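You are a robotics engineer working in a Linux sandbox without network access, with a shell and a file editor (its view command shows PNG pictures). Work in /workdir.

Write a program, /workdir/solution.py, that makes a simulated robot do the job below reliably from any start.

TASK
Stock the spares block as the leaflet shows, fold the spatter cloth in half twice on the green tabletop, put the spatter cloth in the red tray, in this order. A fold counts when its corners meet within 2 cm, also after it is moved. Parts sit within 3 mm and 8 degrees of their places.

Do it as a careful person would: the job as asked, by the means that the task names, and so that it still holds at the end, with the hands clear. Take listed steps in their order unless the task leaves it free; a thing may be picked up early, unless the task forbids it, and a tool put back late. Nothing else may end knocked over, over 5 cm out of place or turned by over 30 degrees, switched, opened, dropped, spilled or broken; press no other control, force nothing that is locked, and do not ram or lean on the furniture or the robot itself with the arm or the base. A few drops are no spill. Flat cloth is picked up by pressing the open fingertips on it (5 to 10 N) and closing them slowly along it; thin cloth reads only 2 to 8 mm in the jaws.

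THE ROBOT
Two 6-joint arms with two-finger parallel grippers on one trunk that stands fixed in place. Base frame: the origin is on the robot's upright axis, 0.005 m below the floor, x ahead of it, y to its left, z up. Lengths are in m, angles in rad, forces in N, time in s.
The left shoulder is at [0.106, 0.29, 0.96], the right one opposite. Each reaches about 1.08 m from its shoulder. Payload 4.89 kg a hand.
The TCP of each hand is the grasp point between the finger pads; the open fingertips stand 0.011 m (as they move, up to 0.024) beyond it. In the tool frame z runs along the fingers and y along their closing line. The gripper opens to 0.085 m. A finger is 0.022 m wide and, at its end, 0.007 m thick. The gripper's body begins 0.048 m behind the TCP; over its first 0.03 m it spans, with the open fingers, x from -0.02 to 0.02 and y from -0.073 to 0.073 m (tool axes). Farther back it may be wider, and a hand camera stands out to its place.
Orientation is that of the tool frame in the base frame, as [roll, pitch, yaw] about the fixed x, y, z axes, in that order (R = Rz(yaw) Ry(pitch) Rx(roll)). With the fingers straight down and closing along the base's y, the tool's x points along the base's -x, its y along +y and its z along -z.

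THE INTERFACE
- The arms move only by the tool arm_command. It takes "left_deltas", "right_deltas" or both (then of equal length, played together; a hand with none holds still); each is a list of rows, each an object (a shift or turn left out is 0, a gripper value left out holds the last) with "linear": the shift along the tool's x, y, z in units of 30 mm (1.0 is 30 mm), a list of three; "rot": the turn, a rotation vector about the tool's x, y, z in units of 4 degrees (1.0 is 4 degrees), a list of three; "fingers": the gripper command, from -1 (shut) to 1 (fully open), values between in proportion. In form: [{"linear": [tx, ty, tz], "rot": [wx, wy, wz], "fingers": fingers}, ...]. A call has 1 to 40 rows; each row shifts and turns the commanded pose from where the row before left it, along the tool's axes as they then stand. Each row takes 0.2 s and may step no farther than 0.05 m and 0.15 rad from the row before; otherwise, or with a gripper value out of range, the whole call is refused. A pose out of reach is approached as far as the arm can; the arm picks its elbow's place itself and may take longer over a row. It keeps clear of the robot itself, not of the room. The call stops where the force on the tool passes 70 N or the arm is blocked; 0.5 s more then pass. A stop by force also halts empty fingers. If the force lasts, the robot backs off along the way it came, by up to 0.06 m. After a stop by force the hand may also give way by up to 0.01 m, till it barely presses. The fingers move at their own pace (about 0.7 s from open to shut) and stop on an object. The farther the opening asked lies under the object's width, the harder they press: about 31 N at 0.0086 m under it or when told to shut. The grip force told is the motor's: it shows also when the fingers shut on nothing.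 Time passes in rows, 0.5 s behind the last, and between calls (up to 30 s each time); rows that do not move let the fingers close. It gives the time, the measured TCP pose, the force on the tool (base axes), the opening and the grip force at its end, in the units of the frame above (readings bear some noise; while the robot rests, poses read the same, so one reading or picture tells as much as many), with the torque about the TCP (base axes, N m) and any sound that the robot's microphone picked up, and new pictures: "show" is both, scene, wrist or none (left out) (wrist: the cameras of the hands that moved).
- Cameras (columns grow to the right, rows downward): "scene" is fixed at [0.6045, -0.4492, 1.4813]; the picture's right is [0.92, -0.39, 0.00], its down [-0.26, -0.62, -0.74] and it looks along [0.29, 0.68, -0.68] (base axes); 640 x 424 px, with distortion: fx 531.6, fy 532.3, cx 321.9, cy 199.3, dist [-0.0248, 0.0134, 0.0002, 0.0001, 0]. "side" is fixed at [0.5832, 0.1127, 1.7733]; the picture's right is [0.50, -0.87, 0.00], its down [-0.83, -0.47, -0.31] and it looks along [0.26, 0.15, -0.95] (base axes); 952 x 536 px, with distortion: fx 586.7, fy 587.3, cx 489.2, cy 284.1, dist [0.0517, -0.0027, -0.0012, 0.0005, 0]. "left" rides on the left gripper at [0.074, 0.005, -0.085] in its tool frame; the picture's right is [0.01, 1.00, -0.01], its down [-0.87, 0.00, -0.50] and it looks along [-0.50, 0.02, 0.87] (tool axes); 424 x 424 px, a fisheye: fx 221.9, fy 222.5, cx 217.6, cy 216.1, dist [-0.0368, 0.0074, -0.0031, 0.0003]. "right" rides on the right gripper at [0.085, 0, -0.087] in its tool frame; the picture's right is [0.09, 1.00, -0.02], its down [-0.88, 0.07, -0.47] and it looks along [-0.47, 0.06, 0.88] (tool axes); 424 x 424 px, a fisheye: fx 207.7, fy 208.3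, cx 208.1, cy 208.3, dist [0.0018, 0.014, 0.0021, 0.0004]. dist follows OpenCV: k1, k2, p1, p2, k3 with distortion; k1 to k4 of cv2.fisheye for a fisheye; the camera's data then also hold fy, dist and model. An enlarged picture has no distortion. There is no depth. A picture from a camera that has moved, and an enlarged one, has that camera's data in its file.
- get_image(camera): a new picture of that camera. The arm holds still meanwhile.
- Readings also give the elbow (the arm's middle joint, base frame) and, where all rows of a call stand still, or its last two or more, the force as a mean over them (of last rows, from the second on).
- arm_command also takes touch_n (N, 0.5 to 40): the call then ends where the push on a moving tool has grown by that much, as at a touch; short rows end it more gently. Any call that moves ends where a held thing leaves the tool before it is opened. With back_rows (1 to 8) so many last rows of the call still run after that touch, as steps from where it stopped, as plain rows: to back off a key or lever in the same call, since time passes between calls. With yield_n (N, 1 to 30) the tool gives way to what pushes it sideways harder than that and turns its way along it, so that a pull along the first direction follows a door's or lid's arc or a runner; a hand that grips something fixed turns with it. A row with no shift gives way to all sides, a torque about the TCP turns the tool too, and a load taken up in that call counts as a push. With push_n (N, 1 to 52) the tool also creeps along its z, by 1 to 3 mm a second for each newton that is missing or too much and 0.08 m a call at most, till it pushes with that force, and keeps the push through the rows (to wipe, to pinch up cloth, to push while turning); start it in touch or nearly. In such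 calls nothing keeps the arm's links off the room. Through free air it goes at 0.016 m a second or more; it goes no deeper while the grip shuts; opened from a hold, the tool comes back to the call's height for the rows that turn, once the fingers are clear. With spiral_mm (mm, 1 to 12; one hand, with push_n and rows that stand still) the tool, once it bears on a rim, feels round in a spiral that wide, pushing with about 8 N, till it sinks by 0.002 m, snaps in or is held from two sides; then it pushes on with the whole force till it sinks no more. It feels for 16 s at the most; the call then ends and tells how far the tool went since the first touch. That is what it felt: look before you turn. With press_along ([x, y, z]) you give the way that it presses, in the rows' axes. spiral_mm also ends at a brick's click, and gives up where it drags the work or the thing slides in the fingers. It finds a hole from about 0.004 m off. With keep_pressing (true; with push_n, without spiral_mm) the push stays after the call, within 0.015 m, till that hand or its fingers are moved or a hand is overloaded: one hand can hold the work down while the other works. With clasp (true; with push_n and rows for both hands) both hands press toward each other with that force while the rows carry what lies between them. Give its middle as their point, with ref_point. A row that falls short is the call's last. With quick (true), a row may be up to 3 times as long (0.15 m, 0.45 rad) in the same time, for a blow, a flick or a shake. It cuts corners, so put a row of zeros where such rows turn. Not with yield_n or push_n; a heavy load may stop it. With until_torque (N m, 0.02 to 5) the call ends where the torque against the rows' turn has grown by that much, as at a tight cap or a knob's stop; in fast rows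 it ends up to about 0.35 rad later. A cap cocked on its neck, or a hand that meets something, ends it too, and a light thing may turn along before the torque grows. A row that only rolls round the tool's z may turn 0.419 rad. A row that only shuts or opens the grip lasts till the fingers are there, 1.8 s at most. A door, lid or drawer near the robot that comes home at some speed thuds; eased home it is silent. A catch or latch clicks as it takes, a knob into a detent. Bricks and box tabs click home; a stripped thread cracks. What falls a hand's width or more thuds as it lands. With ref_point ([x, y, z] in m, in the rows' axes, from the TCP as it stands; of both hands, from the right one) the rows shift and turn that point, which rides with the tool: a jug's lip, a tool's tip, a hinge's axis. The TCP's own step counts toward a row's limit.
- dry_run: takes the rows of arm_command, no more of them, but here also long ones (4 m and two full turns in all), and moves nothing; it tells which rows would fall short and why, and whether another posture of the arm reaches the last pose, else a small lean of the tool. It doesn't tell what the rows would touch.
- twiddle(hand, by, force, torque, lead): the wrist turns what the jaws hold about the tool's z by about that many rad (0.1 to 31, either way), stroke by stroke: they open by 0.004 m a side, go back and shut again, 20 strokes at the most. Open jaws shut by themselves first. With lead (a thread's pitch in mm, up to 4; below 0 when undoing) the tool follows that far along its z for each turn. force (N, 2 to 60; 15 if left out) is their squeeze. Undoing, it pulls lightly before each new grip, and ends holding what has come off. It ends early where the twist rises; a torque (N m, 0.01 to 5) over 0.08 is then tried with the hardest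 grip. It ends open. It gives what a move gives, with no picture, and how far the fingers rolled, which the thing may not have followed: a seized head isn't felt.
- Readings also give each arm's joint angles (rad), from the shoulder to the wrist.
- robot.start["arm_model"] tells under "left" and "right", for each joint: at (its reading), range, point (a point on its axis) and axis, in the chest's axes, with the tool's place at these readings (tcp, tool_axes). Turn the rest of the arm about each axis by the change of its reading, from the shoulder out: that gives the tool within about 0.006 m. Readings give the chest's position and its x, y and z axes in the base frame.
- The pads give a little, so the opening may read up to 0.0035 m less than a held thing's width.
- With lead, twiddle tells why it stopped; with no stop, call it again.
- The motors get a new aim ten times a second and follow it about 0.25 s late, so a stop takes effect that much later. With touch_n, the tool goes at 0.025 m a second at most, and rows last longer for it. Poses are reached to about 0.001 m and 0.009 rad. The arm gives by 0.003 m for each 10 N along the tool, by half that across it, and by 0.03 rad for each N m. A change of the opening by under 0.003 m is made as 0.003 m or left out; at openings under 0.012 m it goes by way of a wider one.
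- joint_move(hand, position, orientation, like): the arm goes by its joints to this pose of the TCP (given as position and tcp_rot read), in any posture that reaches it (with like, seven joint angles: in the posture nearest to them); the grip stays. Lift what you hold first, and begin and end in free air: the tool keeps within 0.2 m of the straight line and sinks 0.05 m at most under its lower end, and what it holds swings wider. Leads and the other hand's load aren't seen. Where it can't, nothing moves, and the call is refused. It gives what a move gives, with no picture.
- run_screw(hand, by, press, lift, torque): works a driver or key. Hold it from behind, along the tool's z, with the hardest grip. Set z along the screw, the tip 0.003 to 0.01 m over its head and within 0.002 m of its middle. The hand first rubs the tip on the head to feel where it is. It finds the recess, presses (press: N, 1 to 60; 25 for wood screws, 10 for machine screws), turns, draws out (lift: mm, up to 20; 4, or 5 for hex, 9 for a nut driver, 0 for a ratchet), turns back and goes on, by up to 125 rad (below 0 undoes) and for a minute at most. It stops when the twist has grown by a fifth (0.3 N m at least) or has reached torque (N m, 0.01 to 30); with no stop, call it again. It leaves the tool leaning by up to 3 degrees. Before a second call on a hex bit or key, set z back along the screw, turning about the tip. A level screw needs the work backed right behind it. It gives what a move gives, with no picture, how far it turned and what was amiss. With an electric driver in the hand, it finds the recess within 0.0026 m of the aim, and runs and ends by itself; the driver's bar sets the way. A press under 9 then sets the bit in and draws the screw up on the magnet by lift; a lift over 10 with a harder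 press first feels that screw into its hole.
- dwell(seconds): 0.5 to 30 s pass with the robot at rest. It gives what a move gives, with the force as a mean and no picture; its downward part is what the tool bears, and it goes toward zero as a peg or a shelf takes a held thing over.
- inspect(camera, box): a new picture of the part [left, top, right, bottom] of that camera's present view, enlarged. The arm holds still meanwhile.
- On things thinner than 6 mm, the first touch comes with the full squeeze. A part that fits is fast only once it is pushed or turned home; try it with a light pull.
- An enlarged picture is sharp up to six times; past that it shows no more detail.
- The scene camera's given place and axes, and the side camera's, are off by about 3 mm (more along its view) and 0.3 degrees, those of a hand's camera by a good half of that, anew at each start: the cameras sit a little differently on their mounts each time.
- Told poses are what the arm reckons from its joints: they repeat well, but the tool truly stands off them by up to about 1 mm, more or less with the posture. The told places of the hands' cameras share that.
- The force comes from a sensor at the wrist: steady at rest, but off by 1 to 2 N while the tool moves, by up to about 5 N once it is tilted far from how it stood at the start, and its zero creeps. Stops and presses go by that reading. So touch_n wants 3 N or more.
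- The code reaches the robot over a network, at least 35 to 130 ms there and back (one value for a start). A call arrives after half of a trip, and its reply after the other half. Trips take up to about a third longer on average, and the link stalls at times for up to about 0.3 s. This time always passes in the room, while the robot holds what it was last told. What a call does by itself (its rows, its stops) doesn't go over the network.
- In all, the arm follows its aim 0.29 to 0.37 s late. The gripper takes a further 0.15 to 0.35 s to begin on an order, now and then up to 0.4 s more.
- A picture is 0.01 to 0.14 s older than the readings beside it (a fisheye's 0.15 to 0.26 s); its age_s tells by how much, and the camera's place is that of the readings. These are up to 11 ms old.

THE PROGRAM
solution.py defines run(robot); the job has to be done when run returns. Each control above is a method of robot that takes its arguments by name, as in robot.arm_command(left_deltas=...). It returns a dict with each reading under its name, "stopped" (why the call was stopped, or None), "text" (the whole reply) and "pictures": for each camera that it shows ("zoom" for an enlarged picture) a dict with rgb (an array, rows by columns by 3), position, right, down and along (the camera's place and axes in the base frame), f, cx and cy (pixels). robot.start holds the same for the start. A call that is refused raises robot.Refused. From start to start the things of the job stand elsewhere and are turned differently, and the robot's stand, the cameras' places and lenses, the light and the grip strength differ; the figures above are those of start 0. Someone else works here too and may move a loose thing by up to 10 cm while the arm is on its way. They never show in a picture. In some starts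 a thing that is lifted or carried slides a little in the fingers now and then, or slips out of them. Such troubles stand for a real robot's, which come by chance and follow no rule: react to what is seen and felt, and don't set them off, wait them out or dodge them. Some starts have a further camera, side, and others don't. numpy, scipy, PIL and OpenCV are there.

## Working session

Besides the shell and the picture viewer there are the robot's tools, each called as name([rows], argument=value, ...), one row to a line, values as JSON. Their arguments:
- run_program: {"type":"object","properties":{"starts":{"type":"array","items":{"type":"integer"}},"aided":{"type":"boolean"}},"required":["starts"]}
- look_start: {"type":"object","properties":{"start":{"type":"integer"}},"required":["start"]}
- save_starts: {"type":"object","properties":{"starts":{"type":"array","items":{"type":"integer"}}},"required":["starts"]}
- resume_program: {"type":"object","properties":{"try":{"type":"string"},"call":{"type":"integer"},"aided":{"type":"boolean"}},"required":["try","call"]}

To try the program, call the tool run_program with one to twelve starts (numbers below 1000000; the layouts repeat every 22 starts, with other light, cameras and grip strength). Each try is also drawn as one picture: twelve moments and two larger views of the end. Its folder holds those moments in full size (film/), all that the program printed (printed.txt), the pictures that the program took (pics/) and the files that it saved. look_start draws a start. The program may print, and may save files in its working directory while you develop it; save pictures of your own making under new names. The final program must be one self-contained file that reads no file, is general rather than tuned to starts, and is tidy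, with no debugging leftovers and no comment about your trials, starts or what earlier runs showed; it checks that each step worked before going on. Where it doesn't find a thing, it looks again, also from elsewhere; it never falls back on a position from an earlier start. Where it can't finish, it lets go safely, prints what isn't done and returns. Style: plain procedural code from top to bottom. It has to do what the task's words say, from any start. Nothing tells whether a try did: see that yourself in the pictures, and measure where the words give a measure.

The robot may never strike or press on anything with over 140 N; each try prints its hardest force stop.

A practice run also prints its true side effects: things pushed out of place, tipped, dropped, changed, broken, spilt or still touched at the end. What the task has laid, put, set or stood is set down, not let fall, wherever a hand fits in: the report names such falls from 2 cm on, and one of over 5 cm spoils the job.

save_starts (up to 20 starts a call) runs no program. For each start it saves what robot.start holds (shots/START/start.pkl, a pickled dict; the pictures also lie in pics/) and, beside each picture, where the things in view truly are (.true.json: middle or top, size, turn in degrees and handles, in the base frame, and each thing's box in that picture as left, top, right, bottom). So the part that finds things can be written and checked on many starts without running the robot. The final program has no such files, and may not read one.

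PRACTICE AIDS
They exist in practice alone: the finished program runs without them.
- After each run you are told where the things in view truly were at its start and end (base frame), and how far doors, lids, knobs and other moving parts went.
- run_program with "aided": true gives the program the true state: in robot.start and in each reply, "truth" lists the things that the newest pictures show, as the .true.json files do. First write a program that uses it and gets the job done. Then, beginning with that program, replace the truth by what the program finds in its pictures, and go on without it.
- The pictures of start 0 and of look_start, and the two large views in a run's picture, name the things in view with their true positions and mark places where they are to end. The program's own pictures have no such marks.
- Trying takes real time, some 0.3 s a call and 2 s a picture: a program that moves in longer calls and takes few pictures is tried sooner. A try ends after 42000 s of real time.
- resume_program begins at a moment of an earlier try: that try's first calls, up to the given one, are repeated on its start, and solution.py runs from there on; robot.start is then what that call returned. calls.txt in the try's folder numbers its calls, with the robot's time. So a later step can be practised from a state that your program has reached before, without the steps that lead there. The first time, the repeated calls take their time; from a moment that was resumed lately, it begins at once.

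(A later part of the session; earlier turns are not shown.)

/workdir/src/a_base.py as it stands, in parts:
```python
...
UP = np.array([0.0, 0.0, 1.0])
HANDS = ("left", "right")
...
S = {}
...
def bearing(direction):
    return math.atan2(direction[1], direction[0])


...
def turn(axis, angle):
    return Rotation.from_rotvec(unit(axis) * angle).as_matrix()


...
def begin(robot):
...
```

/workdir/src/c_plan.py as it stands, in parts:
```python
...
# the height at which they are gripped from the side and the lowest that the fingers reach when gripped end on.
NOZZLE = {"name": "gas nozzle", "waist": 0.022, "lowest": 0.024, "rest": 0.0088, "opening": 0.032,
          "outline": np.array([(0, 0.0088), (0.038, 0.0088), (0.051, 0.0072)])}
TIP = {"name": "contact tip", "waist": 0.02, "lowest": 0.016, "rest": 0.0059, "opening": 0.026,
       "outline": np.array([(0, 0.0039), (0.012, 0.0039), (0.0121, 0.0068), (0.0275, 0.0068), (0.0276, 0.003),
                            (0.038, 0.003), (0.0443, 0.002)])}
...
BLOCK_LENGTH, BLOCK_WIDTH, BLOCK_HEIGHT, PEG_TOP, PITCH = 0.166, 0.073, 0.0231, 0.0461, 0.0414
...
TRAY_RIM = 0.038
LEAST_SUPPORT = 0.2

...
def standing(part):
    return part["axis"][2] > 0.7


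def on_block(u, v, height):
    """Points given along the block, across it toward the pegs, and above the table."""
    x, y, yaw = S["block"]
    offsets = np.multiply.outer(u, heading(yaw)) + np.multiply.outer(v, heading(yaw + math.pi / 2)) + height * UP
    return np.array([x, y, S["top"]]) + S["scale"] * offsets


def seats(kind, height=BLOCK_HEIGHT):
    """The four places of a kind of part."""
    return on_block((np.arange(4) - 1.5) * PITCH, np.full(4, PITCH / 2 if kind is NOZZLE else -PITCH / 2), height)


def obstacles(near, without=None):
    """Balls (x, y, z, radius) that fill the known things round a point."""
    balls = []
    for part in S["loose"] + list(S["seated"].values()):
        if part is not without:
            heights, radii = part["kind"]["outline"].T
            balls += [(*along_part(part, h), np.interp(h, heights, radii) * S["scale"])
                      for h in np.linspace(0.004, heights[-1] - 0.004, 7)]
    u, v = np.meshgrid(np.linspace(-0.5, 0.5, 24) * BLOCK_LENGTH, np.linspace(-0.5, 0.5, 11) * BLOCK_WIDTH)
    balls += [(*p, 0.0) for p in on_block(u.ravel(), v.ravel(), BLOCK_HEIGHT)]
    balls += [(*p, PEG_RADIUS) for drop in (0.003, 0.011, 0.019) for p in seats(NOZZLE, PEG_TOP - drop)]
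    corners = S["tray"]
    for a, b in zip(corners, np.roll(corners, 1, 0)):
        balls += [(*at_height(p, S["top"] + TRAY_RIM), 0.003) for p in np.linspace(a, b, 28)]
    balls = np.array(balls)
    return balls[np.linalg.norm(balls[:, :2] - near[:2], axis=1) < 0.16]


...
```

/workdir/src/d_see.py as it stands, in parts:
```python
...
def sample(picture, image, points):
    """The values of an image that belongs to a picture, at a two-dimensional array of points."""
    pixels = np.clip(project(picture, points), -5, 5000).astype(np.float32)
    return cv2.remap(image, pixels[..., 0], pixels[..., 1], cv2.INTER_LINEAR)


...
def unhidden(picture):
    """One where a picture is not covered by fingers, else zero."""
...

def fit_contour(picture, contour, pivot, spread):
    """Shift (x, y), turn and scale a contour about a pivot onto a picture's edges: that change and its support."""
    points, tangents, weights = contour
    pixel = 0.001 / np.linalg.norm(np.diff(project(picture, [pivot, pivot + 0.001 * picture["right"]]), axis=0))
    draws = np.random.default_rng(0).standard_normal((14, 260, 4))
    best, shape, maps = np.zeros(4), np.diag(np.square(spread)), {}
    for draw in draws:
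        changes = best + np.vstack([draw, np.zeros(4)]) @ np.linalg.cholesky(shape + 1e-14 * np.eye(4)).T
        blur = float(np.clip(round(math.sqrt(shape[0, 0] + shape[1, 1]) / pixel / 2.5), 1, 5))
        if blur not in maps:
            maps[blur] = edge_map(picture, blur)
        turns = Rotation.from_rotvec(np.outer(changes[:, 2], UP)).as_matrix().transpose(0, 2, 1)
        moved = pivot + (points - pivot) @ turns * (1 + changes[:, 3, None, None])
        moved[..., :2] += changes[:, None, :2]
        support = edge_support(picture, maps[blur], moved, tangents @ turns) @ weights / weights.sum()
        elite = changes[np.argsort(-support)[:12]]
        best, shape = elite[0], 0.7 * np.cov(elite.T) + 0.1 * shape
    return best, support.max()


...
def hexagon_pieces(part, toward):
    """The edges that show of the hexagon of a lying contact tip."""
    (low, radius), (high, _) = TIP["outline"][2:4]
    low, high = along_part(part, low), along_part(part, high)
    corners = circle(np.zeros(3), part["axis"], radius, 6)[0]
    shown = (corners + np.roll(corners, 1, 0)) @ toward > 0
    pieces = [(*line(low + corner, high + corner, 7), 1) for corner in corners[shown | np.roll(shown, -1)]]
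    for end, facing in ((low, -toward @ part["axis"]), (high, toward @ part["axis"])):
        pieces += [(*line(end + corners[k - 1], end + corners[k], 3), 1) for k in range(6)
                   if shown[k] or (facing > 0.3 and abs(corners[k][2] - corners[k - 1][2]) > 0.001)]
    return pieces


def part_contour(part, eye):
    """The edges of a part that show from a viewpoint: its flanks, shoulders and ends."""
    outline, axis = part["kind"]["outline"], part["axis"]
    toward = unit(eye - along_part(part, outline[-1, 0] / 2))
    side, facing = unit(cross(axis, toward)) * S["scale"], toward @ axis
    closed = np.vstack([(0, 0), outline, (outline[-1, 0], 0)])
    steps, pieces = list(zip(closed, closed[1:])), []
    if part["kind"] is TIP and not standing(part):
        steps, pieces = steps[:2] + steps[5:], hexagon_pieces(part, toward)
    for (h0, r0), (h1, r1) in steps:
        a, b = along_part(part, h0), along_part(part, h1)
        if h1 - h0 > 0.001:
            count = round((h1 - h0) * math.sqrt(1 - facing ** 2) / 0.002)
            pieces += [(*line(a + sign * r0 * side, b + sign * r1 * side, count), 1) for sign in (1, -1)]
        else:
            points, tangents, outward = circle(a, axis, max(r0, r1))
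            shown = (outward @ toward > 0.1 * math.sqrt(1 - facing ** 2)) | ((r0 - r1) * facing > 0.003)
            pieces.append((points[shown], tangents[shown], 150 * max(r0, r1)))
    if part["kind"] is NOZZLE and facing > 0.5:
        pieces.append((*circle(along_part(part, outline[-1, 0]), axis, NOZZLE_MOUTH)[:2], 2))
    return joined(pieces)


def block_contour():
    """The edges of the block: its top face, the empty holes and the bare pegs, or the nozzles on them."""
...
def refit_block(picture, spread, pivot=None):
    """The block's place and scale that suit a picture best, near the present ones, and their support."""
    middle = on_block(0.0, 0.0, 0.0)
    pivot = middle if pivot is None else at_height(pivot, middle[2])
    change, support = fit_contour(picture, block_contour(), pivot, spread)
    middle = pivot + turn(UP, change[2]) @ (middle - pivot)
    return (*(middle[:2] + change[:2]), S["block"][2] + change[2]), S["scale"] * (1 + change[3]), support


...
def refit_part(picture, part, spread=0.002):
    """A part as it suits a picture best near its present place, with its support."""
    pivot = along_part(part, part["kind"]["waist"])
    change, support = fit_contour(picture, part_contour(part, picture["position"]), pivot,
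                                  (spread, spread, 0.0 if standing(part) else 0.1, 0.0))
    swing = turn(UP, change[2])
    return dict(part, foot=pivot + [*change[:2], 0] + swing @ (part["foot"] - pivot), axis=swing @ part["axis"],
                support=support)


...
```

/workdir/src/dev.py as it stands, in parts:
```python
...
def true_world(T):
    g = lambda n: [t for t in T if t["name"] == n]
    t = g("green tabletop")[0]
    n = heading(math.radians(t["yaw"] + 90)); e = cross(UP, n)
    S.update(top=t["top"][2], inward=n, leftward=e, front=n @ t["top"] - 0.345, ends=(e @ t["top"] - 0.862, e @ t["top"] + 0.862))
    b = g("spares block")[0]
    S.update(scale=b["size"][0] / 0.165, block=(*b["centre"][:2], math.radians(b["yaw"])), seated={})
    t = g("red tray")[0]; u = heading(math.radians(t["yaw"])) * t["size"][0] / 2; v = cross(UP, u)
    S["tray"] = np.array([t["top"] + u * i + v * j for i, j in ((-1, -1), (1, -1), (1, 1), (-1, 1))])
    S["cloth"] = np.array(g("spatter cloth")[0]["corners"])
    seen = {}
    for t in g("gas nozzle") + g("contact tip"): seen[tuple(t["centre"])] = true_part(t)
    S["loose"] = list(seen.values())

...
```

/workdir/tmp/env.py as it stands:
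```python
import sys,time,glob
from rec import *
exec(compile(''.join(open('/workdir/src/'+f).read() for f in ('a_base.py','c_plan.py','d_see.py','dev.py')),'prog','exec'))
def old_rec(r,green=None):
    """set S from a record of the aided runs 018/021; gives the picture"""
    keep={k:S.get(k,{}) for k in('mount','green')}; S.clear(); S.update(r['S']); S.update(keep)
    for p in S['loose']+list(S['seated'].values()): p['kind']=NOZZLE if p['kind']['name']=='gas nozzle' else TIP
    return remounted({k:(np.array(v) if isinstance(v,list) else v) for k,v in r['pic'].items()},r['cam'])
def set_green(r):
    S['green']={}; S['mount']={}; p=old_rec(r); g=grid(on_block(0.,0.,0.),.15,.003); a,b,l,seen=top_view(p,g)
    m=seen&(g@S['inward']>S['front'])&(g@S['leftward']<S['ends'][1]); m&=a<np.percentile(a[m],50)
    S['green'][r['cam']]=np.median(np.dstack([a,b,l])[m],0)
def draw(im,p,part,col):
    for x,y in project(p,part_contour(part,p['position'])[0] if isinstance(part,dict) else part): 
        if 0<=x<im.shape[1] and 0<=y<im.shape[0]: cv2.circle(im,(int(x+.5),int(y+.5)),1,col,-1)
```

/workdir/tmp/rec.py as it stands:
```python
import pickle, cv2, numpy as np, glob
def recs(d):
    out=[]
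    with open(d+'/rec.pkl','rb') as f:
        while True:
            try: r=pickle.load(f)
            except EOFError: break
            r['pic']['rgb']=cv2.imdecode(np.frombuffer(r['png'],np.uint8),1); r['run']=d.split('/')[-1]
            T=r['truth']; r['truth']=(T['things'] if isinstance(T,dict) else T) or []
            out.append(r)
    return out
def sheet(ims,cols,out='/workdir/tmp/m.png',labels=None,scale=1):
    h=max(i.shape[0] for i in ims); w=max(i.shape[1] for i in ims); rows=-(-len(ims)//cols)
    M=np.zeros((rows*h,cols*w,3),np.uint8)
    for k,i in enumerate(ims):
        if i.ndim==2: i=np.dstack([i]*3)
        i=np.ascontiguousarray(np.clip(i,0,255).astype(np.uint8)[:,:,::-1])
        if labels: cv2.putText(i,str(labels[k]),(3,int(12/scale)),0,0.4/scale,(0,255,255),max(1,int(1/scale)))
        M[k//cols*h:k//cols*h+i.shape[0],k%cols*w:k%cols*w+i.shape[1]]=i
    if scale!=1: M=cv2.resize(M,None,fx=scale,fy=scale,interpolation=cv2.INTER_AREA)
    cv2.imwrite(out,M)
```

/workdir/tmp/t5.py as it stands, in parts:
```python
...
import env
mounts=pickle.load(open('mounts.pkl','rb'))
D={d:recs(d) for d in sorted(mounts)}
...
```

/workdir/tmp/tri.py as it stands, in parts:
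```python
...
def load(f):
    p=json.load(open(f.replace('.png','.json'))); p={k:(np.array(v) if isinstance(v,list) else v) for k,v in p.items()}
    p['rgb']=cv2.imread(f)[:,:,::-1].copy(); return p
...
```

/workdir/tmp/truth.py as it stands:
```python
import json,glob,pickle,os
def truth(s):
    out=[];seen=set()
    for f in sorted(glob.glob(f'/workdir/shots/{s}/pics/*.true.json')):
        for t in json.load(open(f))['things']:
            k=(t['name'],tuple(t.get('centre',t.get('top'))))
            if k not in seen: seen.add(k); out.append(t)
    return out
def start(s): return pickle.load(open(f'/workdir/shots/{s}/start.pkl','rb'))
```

View /workdir/tmp/m.png

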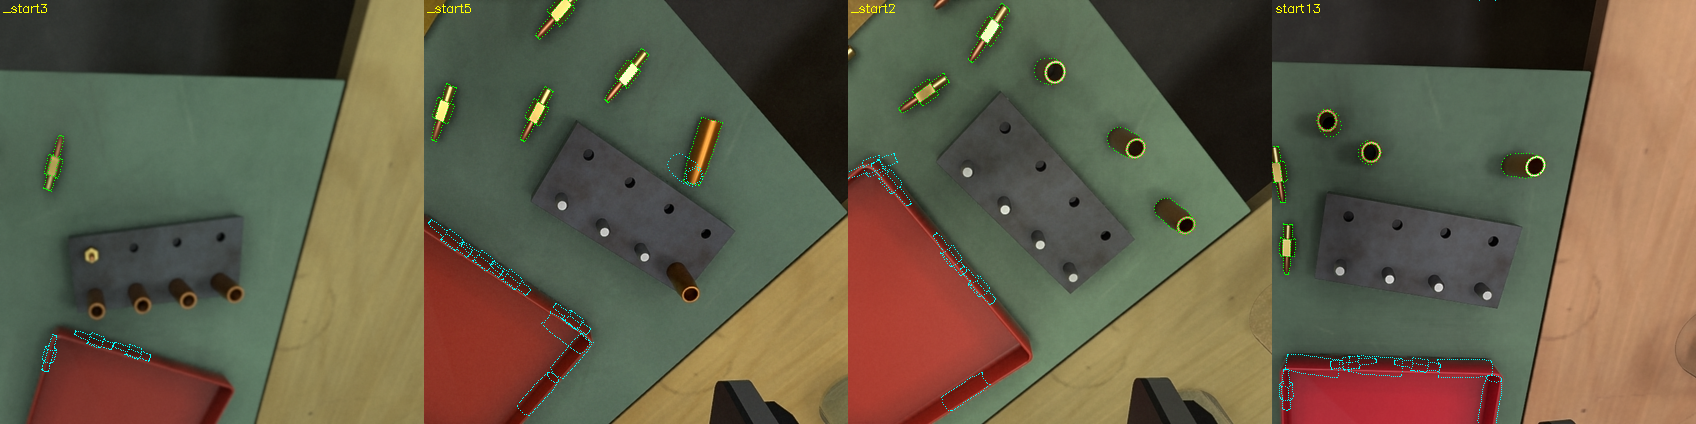

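```bash
cd /workdir && python - <<'E'
s=open('src/d_see.py').read()
s=s.replace('''def fit_contour(picture, contour, pivot, spread):
    """Shift (x, y), turn and scale a contour about a pivot onto a picture's edges: that change and its support."""
    points, tangents, weights = contour
''','''def fit_contour(picture, contour, pivot, spread, share):
    """Shift (x, y), turn and scale a contour about a pivot onto a picture's edges: that change and its support.

    The support drops where less than the given share of the contour is in view.
    """
    points, tangents, weights = contour
    shown = weights * sample(picture, unhidden(picture), points[None])[0]
    weights = shown / max(shown.sum(), share * weights.sum())
''').replace("tangents @ turns) @ weights / weights.sum()","tangents @ turns) @ weights")
s=s.replace("fit_contour(picture, block_contour(), pivot, spread)","fit_contour(picture, block_contour(), pivot, spread, 0.25)")
s=s.replace("(spread, spread, 0.0 if standing(part) else 0.1, 0.0))","(spread, spread, 0.0 if standing(part) else 0.1, 0.0), 0.85)")
open('src/d_see.py','w').write(s)
s=open('src/c_plan.py').read()
s=s.replace("LEAST_SUPPORT = 0.2","LEAST_SUPPORT = 0.4")
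s=s.replace('''def obstacles(''','''def seated_part(kind, index):
    return {"kind": kind, "foot": seats(kind, BLOCK_HEIGHT - kind["sunk"])[index], "axis": UP}


def obstacles(''')
s=s.replace('"rest": 0.0088,','"rest": 0.0088, "sunk": 0.0,').replace('"rest": 0.0059,','"rest": 0.0059, "sunk": 0.0117,')
open('src/c_plan.py','w').write(s)
E
cd tmp && cat > t6.py <<'E'
from env import *
mounts=pickle.load(open('mounts.pkl','rb'))
ims=[];labs=[]
for d in sorted(mounts):
    R=recs(d); hi=[r for r in R if r['tag'][0]=='high' and r['tags'][0]=='zoom']; set_green(hi[0]); S['mount']={hi[0]['cam']:mounts[d]}
    o='';o2='';o3=''
    for r in R:
        if r['tag'][0]=='seat':
            p=old_rec(r); seat=r['tag'][3]; t=[t for t in r['truth'] if t['name']=='spares block']
            if not t: continue
            t=t[0]; loc=turn(UP,-S['block'][2])@(seat-on_block(0.,0.,0.))/S['scale']; b,s,sup=refit_block(p,(.003,.003,.03,0),seat)
            S['block']=b; a=on_block(*loc); S['block']=(*t['centre'][:2],math.radians(t['yaw'])); o+=f" {np.linalg.norm(a-on_block(*loc))*1000:.1f}/{sup:.2f}"
        if r['tag'][0]=='seated':
            p=old_rec(r); kind=NOZZLE if r['tag'][1]['name']=='gas nozzle' else TIP; i=np.argmin(np.linalg.norm(seats(kind)-r['tag'][2],axis=1))
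            S['block'],_,sup=refit_block(p,(.003,.003,.03,0),r['tag'][2]); q=seated_part(kind,i); f=refit_part(p,q,.0012); o2+=f" {sup:.2f}:{np.linalg.norm(f['foot']-q['foot'])*1000:.1f}/{f['support']:.2f}"
            im=p['rgb'].copy(); draw(im,p,f,(0,255,0)); draw(im,p,block_contour()[0],(255,0,0)); ims.append(im); labs.append(d[-7:])
    for r in [r for r in R if r['tag'][0]=='end'][:1]+[r for r in R if r['tag'][0]=='calib'][2:3]:
            p=old_rec(r); S['block'],_,sup=refit_block(p,(.003,.003,.03,0)); o3+=f" | {sup:.2f}:"
            for kind in (NOZZLE,TIP):
                for i in range(4): q=seated_part(kind,i); f=refit_part(p,q,.0012); o3+=f" {np.linalg.norm(f['foot']-q['foot'])*1000:.1f}/{f['support']:.2f}"
    print(d[-7:],'hover',o.replace('0.','.'),'\n   seated',o2.replace('0.','.'),'\n   end/empty',o3.replace('0.','.'))
sheet(ims[2:8],6,labels=labs,scale=.7)
E
python t6.py
```

```text
_start0 hover  
   seated  .59:.6/.74 .57:.6/.70 .60:.8/.73 .59:.6/.71 .40:1.4/.32 .43:.7/.32 .37:1.8/.31 .33:2.4/.28 
   end/empty  | .51: .8/.67 .8/.68 .8/.68 .9/.67 .1/.47 .1/.50 .5/.52 .7/.47 | .64: 4.0/.09 4.0/.09 6.3/.11 5.6/.11 3.8/.20 2.6/.21 2.7/.22 3.0/.16
start12 hover  
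   seated  .51:1.8/.66 .46:.2/.68 .46:.9/.67 .52:.7/.69 .38:1.1/.38 .42:1.2/.50 .44:.6/.49 
   end/empty  | .63: 6.1/.14 3.6/.09 3.5/.08 4.6/.14 3.3/.15 3.7/.17 2.4/.18 2.3/.16
_start1 hover  .5/.64 .3/.64 
   seated  .59:.4/.68 
   end/empty  | .68: 1.8/.14 4.0/.11 3.6/.11 3.9/.15 2.8/.13 2.8/.14 3.1/.13 3.1/.14
start13 hover  .9/.57 .4/.50 1.4/.52 1.2/.55 .4/.45 .2/.41 .7/.51 1.0/.48 
   seated  .51:.7/.73 .42:1.2/.67 .47:.2/.69 .48:.8/.67 .36:.5/.35 .34:1.3/.33 .34:2.8/.31 .36:1.0/.33 
   end/empty  | .43: .8/.71 .5/.72 1.5/.72 2.8/.72 1.5/.44 1.7/.46 1.8/.49 2.0/.47 | .54: 3.9/.09 4.8/.12 5.9/.12 4.9/.11 3.3/.18 2.6/.18 2.6/.16 2.0/.16
start17 hover  .4/.50 .4/.50 .5/.48 .9/.57 1.0/.57 .6/.52 .3/.53 .5/.58 
   seated  .49:.7/.71 .55:.3/.71 .51:.7/.71 .53:.7/.70 .37:.1/.35 .38:2.4/.32 .36:2.9/.32 .33:.7/.33 
   end/empty  | .43: 1.7/.68 .6/.67 .3/.65 .6/.67 .9/.46 .6/.47 .7/.52 .6/.49 | .56: 3.7/.09 6.8/.13 5.6/.15 3.4/.15 2.9/.17 3.0/.20 2.6/.21 2.5/.18
_start2 hover  .5/.54 .5/.56 .3/.56 .3/.59 .6/.59 .3/.53 .0/.55 .2/.56 
   seated  .52:.5/.72 .64:.9/.73 .64:.4/.73 .62:.9/.71 .41:.6/.31 .41:.5/.33 .40:.2/.32 .38:1.1/.32 
   end/empty  | .46: 1.0/.69 .7/.68 .4/.70 .7/.70 .7/.43 .7/.47 .3/.48 .7/.49 | .61: 3.6/.08 4.2/.13 5.7/.12 3.8/.13 2.4/.16 3.2/.19 2.4/.15 .8/.15
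start21 hover  .8/.45 2.0/.39 1.5/.45 2.2/.45 .8/.42 .7/.44 .4/.47 .7/.49 
   seated  .50:.4/.64 .39:.1/.58 .51:.9/.61 .51:1.3/.62 .36:.7/.28 .37:.7/.33 .34:.8/.32 .27:.7/.28 
   end/empty  | .42: .7/.64 .7/.63 .8/.61 .8/.62 1.7/.44 1.7/.40 .4/.49 .3/.50 | .54: 4.0/.09 3.7/.13 3.5/.13 3.2/.16 3.6/.15 3.8/.18 2.3/.16 2.2/.14
_start3 hover  .8/.50 .4/.53 .5/.52 1.2/.53 .9/.55 
   seated  .51:1.1/.64 .60:.4/.60 .57:.7/.60 .58:.5/.68 .42:1.1/.39 
   end/empty  | .57: .5/.65 1.0/.66 .6/.66 .8/.62 3.8/.17 2.6/.20 2.6/.20 .1/.48 | .60: 6.1/.11 6.5/.11 5.1/.10 5.0/.17 3.6/.19 2.5/.20 2.9/.21 3.4/.19
_start5 hover  .8/.56 .4/.50 
   seated  .52:.3/.72 
   end/empty  | .61: 3.4/.09 3.4/.13 4.2/.11 3.3/.11 2.6/.18 2.9/.18 2.4/.15 2.5/.14
_start7 hover  .4/.60 .6/.63 .9/.57 1.0/.58 .6/.60 1.1/.54 .9/.60 .9/.57 
   seated  .56:.5/.70 .59:.6/.69 .58:.9/.63 .54:1.1/.68 .36:.8/.37 .44:1.0/.40 .36:1.2/.34 .36:.7/.34 
   end/empty  | .47: .5/.66 .4/.67 .7/.67 .8/.67 .3/.46 .7/.46 .1/.49 .8/.49 | .61: 4.5/.08 4.3/.11 7.1/.11 4.7/.12 4.0/.17 3.5/.20 2.8/.20 2.6/.18
```

View /workdir/tmp/m.png

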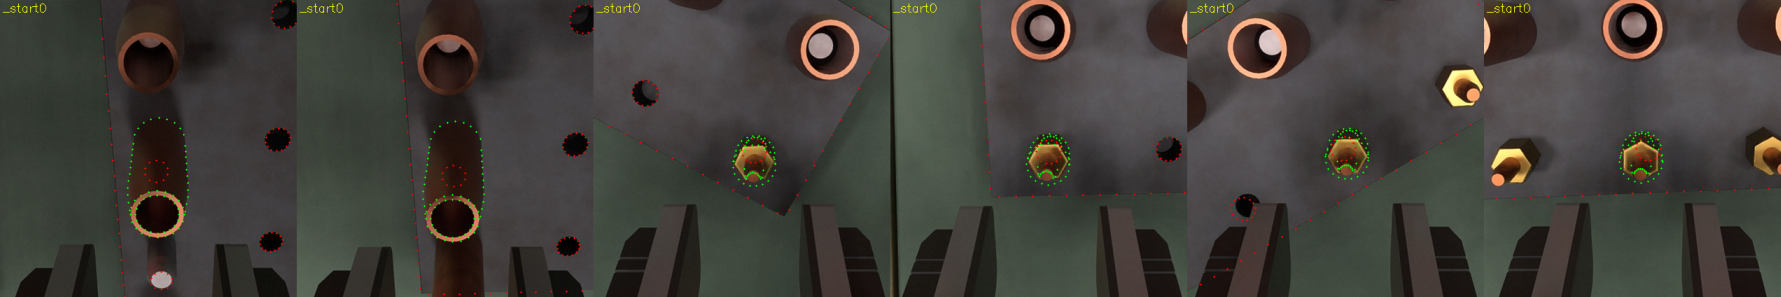

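```bash
cd /workdir && python - <<'E'
s=open('src/d_see.py').read()
s=s.replace('''for k in range(6)
                   if shown[k] or (facing > 0.3 and abs(corners[k][2] - corners[k - 1][2]) > 0.001)]''','''for k in range(6) if shown[k] or facing > 0.3]''')
s=s.replace("of the hexagon of a lying contact tip","of a contact tip's hexagon")
s=s.replace('''    if part["kind"] is TIP and not standing(part):
        steps, pieces = steps[:2] + steps[5:], hexagon_pieces(part, toward)''','''    if part["kind"] is TIP:
        steps, pieces = steps[:0 if standing(part) else 2] + steps[5:], hexagon_pieces(part, toward)''')
s=s.replace("((r0 - r1) * facing > 0.003)","(np.sign(r0 - r1) * facing > 0.4)")
s=s.replace('''    change, support = fit_contour(picture, part_contour(part, picture["position"]), pivot,
                                  (spread, spread, 0.0 if standing(part) else 0.1, 0.0), 0.85)''','''    twist = 0.3 * (part["kind"] is TIP) if standing(part) else 0.1
    change, support = fit_contour(picture, part_contour(part, picture["position"]), pivot, (spread, spread, twist, 0), 0.85)''')
open('src/d_see.py','w').write(s)
E
cd tmp; python t6.py | grep -v hover | head -12; python - <<'E'
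from env import *
from truth import *
class Rb: pass
for s in range(22):
    r=Rb(); r.start=start(s); begin(r); true_world(truth(s))
    pts=[p['foot'] for p in S['loose']]+list(seats(TIP)+0)
    D=lambda h,p:np.linalg.norm((p-S['arm'][h]['shoulder'])[:2])
    b=on_block(0.,0.,0); t=S['tray'].mean(0); rel=lambda p:(round(p@S['inward']-S['front'],2),round(p@S['leftward']-S['ends'][1],2))
    A=np.array([rel(p['foot']) for p in S['loose']]); C=np.array([rel(p) for p in S['cloth']])
    print(s,round(math.degrees(bearing(S['inward']))),'front',round(S['front'],2),'end',round(S['ends'][1],2),min(HANDS,key=lambda h:max(D(h,p) for p in pts))[0],'blk',np.array([D(h,b) for h in HANDS]).round(2),np.array(rel(b)),'tray',np.array([D(h,t) for h in HANDS]).round(2),np.array(rel(t)),'parts',A.min(0),A.max(0),'cloth',C.min(0),C.max(0))
E
```

```text
   seated  .59:.6/.74 .57:.6/.70 .60:.8/.73 .59:.6/.71 .40:.5/.51 .43:.5/.55 .37:2.2/.49 .33:2.4/.50 
   end/empty  | .51: .8/.67 .8/.68 .8/.68 .9/.67 .5/.54 .2/.51 .4/.49 .4/.47 | .64: 4.0/.09 4.0/.09 6.3/.11 5.6/.11 2.8/.20 4.2/.19 3.4/.18 3.6/.17
   seated  .51:1.8/.66 .46:.2/.68 .46:.9/.67 .52:.7/.69 .38:.6/.53 .42:.5/.63 .44:.3/.64 
   end/empty  | .63: 6.1/.14 3.6/.09 3.5/.08 4.6/.14 2.3/.14 2.6/.18 4.0/.20 6.0/.18
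   seated  .59:.4/.68 
   end/empty  | .68: 1.8/.14 4.0/.11 3.6/.11 3.9/.15 2.0/.15 2.3/.16 1.5/.17 2.3/.16
   seated  .51:.7/.73 .42:1.2/.67 .47:.2/.69 .48:.8/.67 .36:.4/.48 .34:1.3/.54 .34:1.5/.52 .36:.1/.53 
   end/empty  | .43: .8/.71 .5/.72 1.5/.72 2.8/.72 1.0/.56 1.6/.49 1.7/.47 2.5/.51 | .54: 3.9/.09 4.8/.12 5.9/.12 4.9/.11 1.8/.20 4.6/.18 2.4/.18 1.8/.15
   seated  .49:.7/.71 .55:.3/.71 .51:.7/.71 .53:.7/.70 .37:.7/.50 .38:2.9/.51 .36:3.3/.54 .33:.3/.52 
   end/empty  | .43: 1.7/.68 .6/.67 .3/.65 .6/.67 1.0/.53 .7/.48 .7/.51 .4/.52 | .56: 3.7/.09 6.8/.13 5.6/.15 3.4/.15 2.2/.20 2.5/.20 2.4/.17 1.7/.16
   seated  .52:.5/.72 .64:.9/.73 .64:.4/.73 .62:.9/.71 .41:.1/.55 .41:.2/.53 .40:.9/.51 .38:1.0/.53 
   end/empty  | .46: 1.0/.69 .7/.68 .4/.70 .7/.70 .5/.54 .4/.56 .3/.53 .9/.55 | .61: 3.6/.08 4.2/.13 5.7/.12 3.8/.13 1.7/.16 2.7/.19 3.4/.16 3.9/.19
0 -3 front 0.61 end 0.58 l blk [0.72 1.11] [ 0.14 -0.12] tray [0.92 1.21] [ 0.34 -0.16] parts [ 0.03 -0.31] [ 0.25 -0.11] cloth [ 0.02 -0.6 ] [ 0.32 -0.32]
1 -39 front 0.58 end 0.69 l blk [0.92 1.01] [ 0.07 -0.03] tray [1.15 0.99] [ 0.35 -0.21] parts [ 0.03 -0.39] [ 0.16 -0.14] cloth [ 0.09 -0.62] [ 0.39 -0.34]
2 -38 front 0.61 end 0.55 r blk [0.94 0.83] [ 0.12 -0.14] tray [1.14 0.92] [ 0.32 -0.16] parts [ 0.03 -0.41] [ 0.14 -0.05] cloth [ 0.05 -0.59] [ 0.35 -0.32]
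3 -6 front 0.62 end 0.59 l blk [0.75 1.09] [ 0.14 -0.14] tray [0.94 1.19] [ 0.33 -0.17] parts [ 0.02 -0.33] [ 0.24 -0.03] cloth [ 0.1  -0.61] [ 0.4  -0.34]
4 -5 front 0.61 end 0.58 l blk [0.74 1.11] [ 0.16 -0.1 ] tray [0.94 1.17] [ 0.36 -0.21] parts [ 0.03 -0.33] [ 0.17 -0.05] cloth [ 0.09 -0.62] [ 0.39 -0.34]
5 -41 front 0.62 end 0.54 r blk [0.97 0.79] [ 0.12 -0.15] tray [1.18 0.89] [ 0.33 -0.19] parts [ 0.02 -0.4 ] [ 0.14 -0.11] cloth [ 0.08 -0.63] [ 0.4  -0.35]
6 3 front 0.61 end 0.6 l blk [0.67 1.16] [ 0.14 -0.11] tray [0.86 1.21] [ 0.33 -0.21] parts [ 0.03 -0.3 ] [ 0.29 -0.04] cloth [ 0.04 -0.63] [ 0.35 -0.34]
7 3 front 0.62 end 0.6 l blk [0.67 1.14] [ 0.12 -0.13] tray [0.87 1.22] [ 0.32 -0.2 ] parts [ 0.02 -0.36] [ 0.27 -0.04] cloth [ 0.09 -0.62] [ 0.41 -0.32]
8 0 front 0.7 end 0.63 l blk [0.79 1.21] [ 0.14 -0.12] tray [0.96 1.3 ] [ 0.32 -0.17] parts [ 0.02 -0.34] [ 0.14 -0.  ] cloth [ 0.09 -0.61] [ 0.39 -0.33]
9 -47 front 0.59 end 0.66 r blk [1.03 0.87] [ 0.16 -0.13] tray [1.19 0.9 ] [ 0.33 -0.21] parts [ 0.03 -0.33] [ 0.15 -0.09] cloth [ 0.06 -0.62] [ 0.36 -0.34]
10 -44 front 0.59 end 0.65 r blk [0.99 0.87] [ 0.14 -0.13] tray [1.17 0.95] [ 0.32 -0.16] parts [ 0.03 -0.48] [ 0.18 -0.02] cloth [ 0.07 -0.6 ] [ 0.36 -0.32]
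11 -1 front 0.63 end 0.58 l blk [0.71 1.11] [ 0.14 -0.14] tray [0.91 1.2 ] [ 0.34 -0.2 ] parts [ 0.01 -0.45] [ 0.13 -0.03] cloth [ 0.09 -0.63] [ 0.39 -0.36]
12 -44 front 0.58 end 0.68 r blk [1.01 0.91] [ 0.16 -0.13] tray [1.21 0.99] [ 0.36 -0.17] parts [ 0.04 -0.32] [ 0.2  -0.02] cloth [ 0.08 -0.61] [ 0.38 -0.33]
13 0 front 0.58 end 0.57 l blk [0.67 1.09] [ 0.15 -0.13] tray [0.89 1.22] [ 0.36 -0.14] parts [ 0.03 -0.36] [ 0.22 -0.05] cloth [ 0.07 -0.63] [ 0.36 -0.35]
14 -42 front 0.61 end 0.61 r blk [1.01 0.87] [ 0.16 -0.13] tray [1.2  0.95] [ 0.35 -0.16] parts [ 0.02 -0.31] [ 0.21 -0.11] cloth [ 0.07 -0.59] [ 0.37 -0.32]
15 -46 front 0.58 end 0.54 r blk [0.98 0.74] [ 0.14 -0.15] tray [1.17 0.86] [ 0.32 -0.13] parts [ 0.03 -0.32] [ 0.17 -0.02] cloth [ 0.09 -0.6 ] [ 0.39 -0.32]
16 -1 front 0.58 end 0.62 l blk [0.68 1.1 ] [ 0.15 -0.16] tray [0.87 1.21] [ 0.34 -0.18] parts [ 0.02 -0.35] [ 0.21 -0.01] cloth [ 0.12 -0.62] [ 0.42 -0.35]
17 -4 front 0.61 end 0.6 l blk [0.74 1.1 ] [ 0.16 -0.16] tray [0.92 1.2 ] [ 0.34 -0.19] parts [ 0.03 -0.31] [ 0.15 -0.06] cloth [ 0.03 -0.62] [ 0.33 -0.34]
18 -6 front 0.62 end 0.6 l blk [0.74 1.11] [ 0.13 -0.11] tray [0.95 1.21] [ 0.35 -0.17] parts [ 0.03 -0.34] [ 0.15 -0.01] cloth [ 0.03 -0.61] [ 0.33 -0.33]
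19 7 front 0.62 end 0.57 l blk [0.68 1.17] [ 0.17 -0.14] tray [0.88 1.27] [ 0.37 -0.2 ] parts [ 0.01 -0.31] [ 0.2  -0.04] cloth [ 0.08 -0.63] [ 0.37 -0.35]
20 -42 front 0.61 end 0.6 r blk [1.01 0.88] [ 0.15 -0.11] tray [1.2  0.95] [ 0.34 -0.16] parts [ 0.03 -0.33] [ 0.19 -0.01] cloth [ 0.04 -0.62] [ 0.33 -0.34]
21 -50 front 0.59 end 0.68 r blk [0.98 0.81] [ 0.09 -0.16] tray [1.22 0.9 ] [ 0.34 -0.2 ] parts [ 0.01 -0.32] [ 0.17 -0.03] cloth [ 0.13 -0.61] [ 0.43 -0.33]
```

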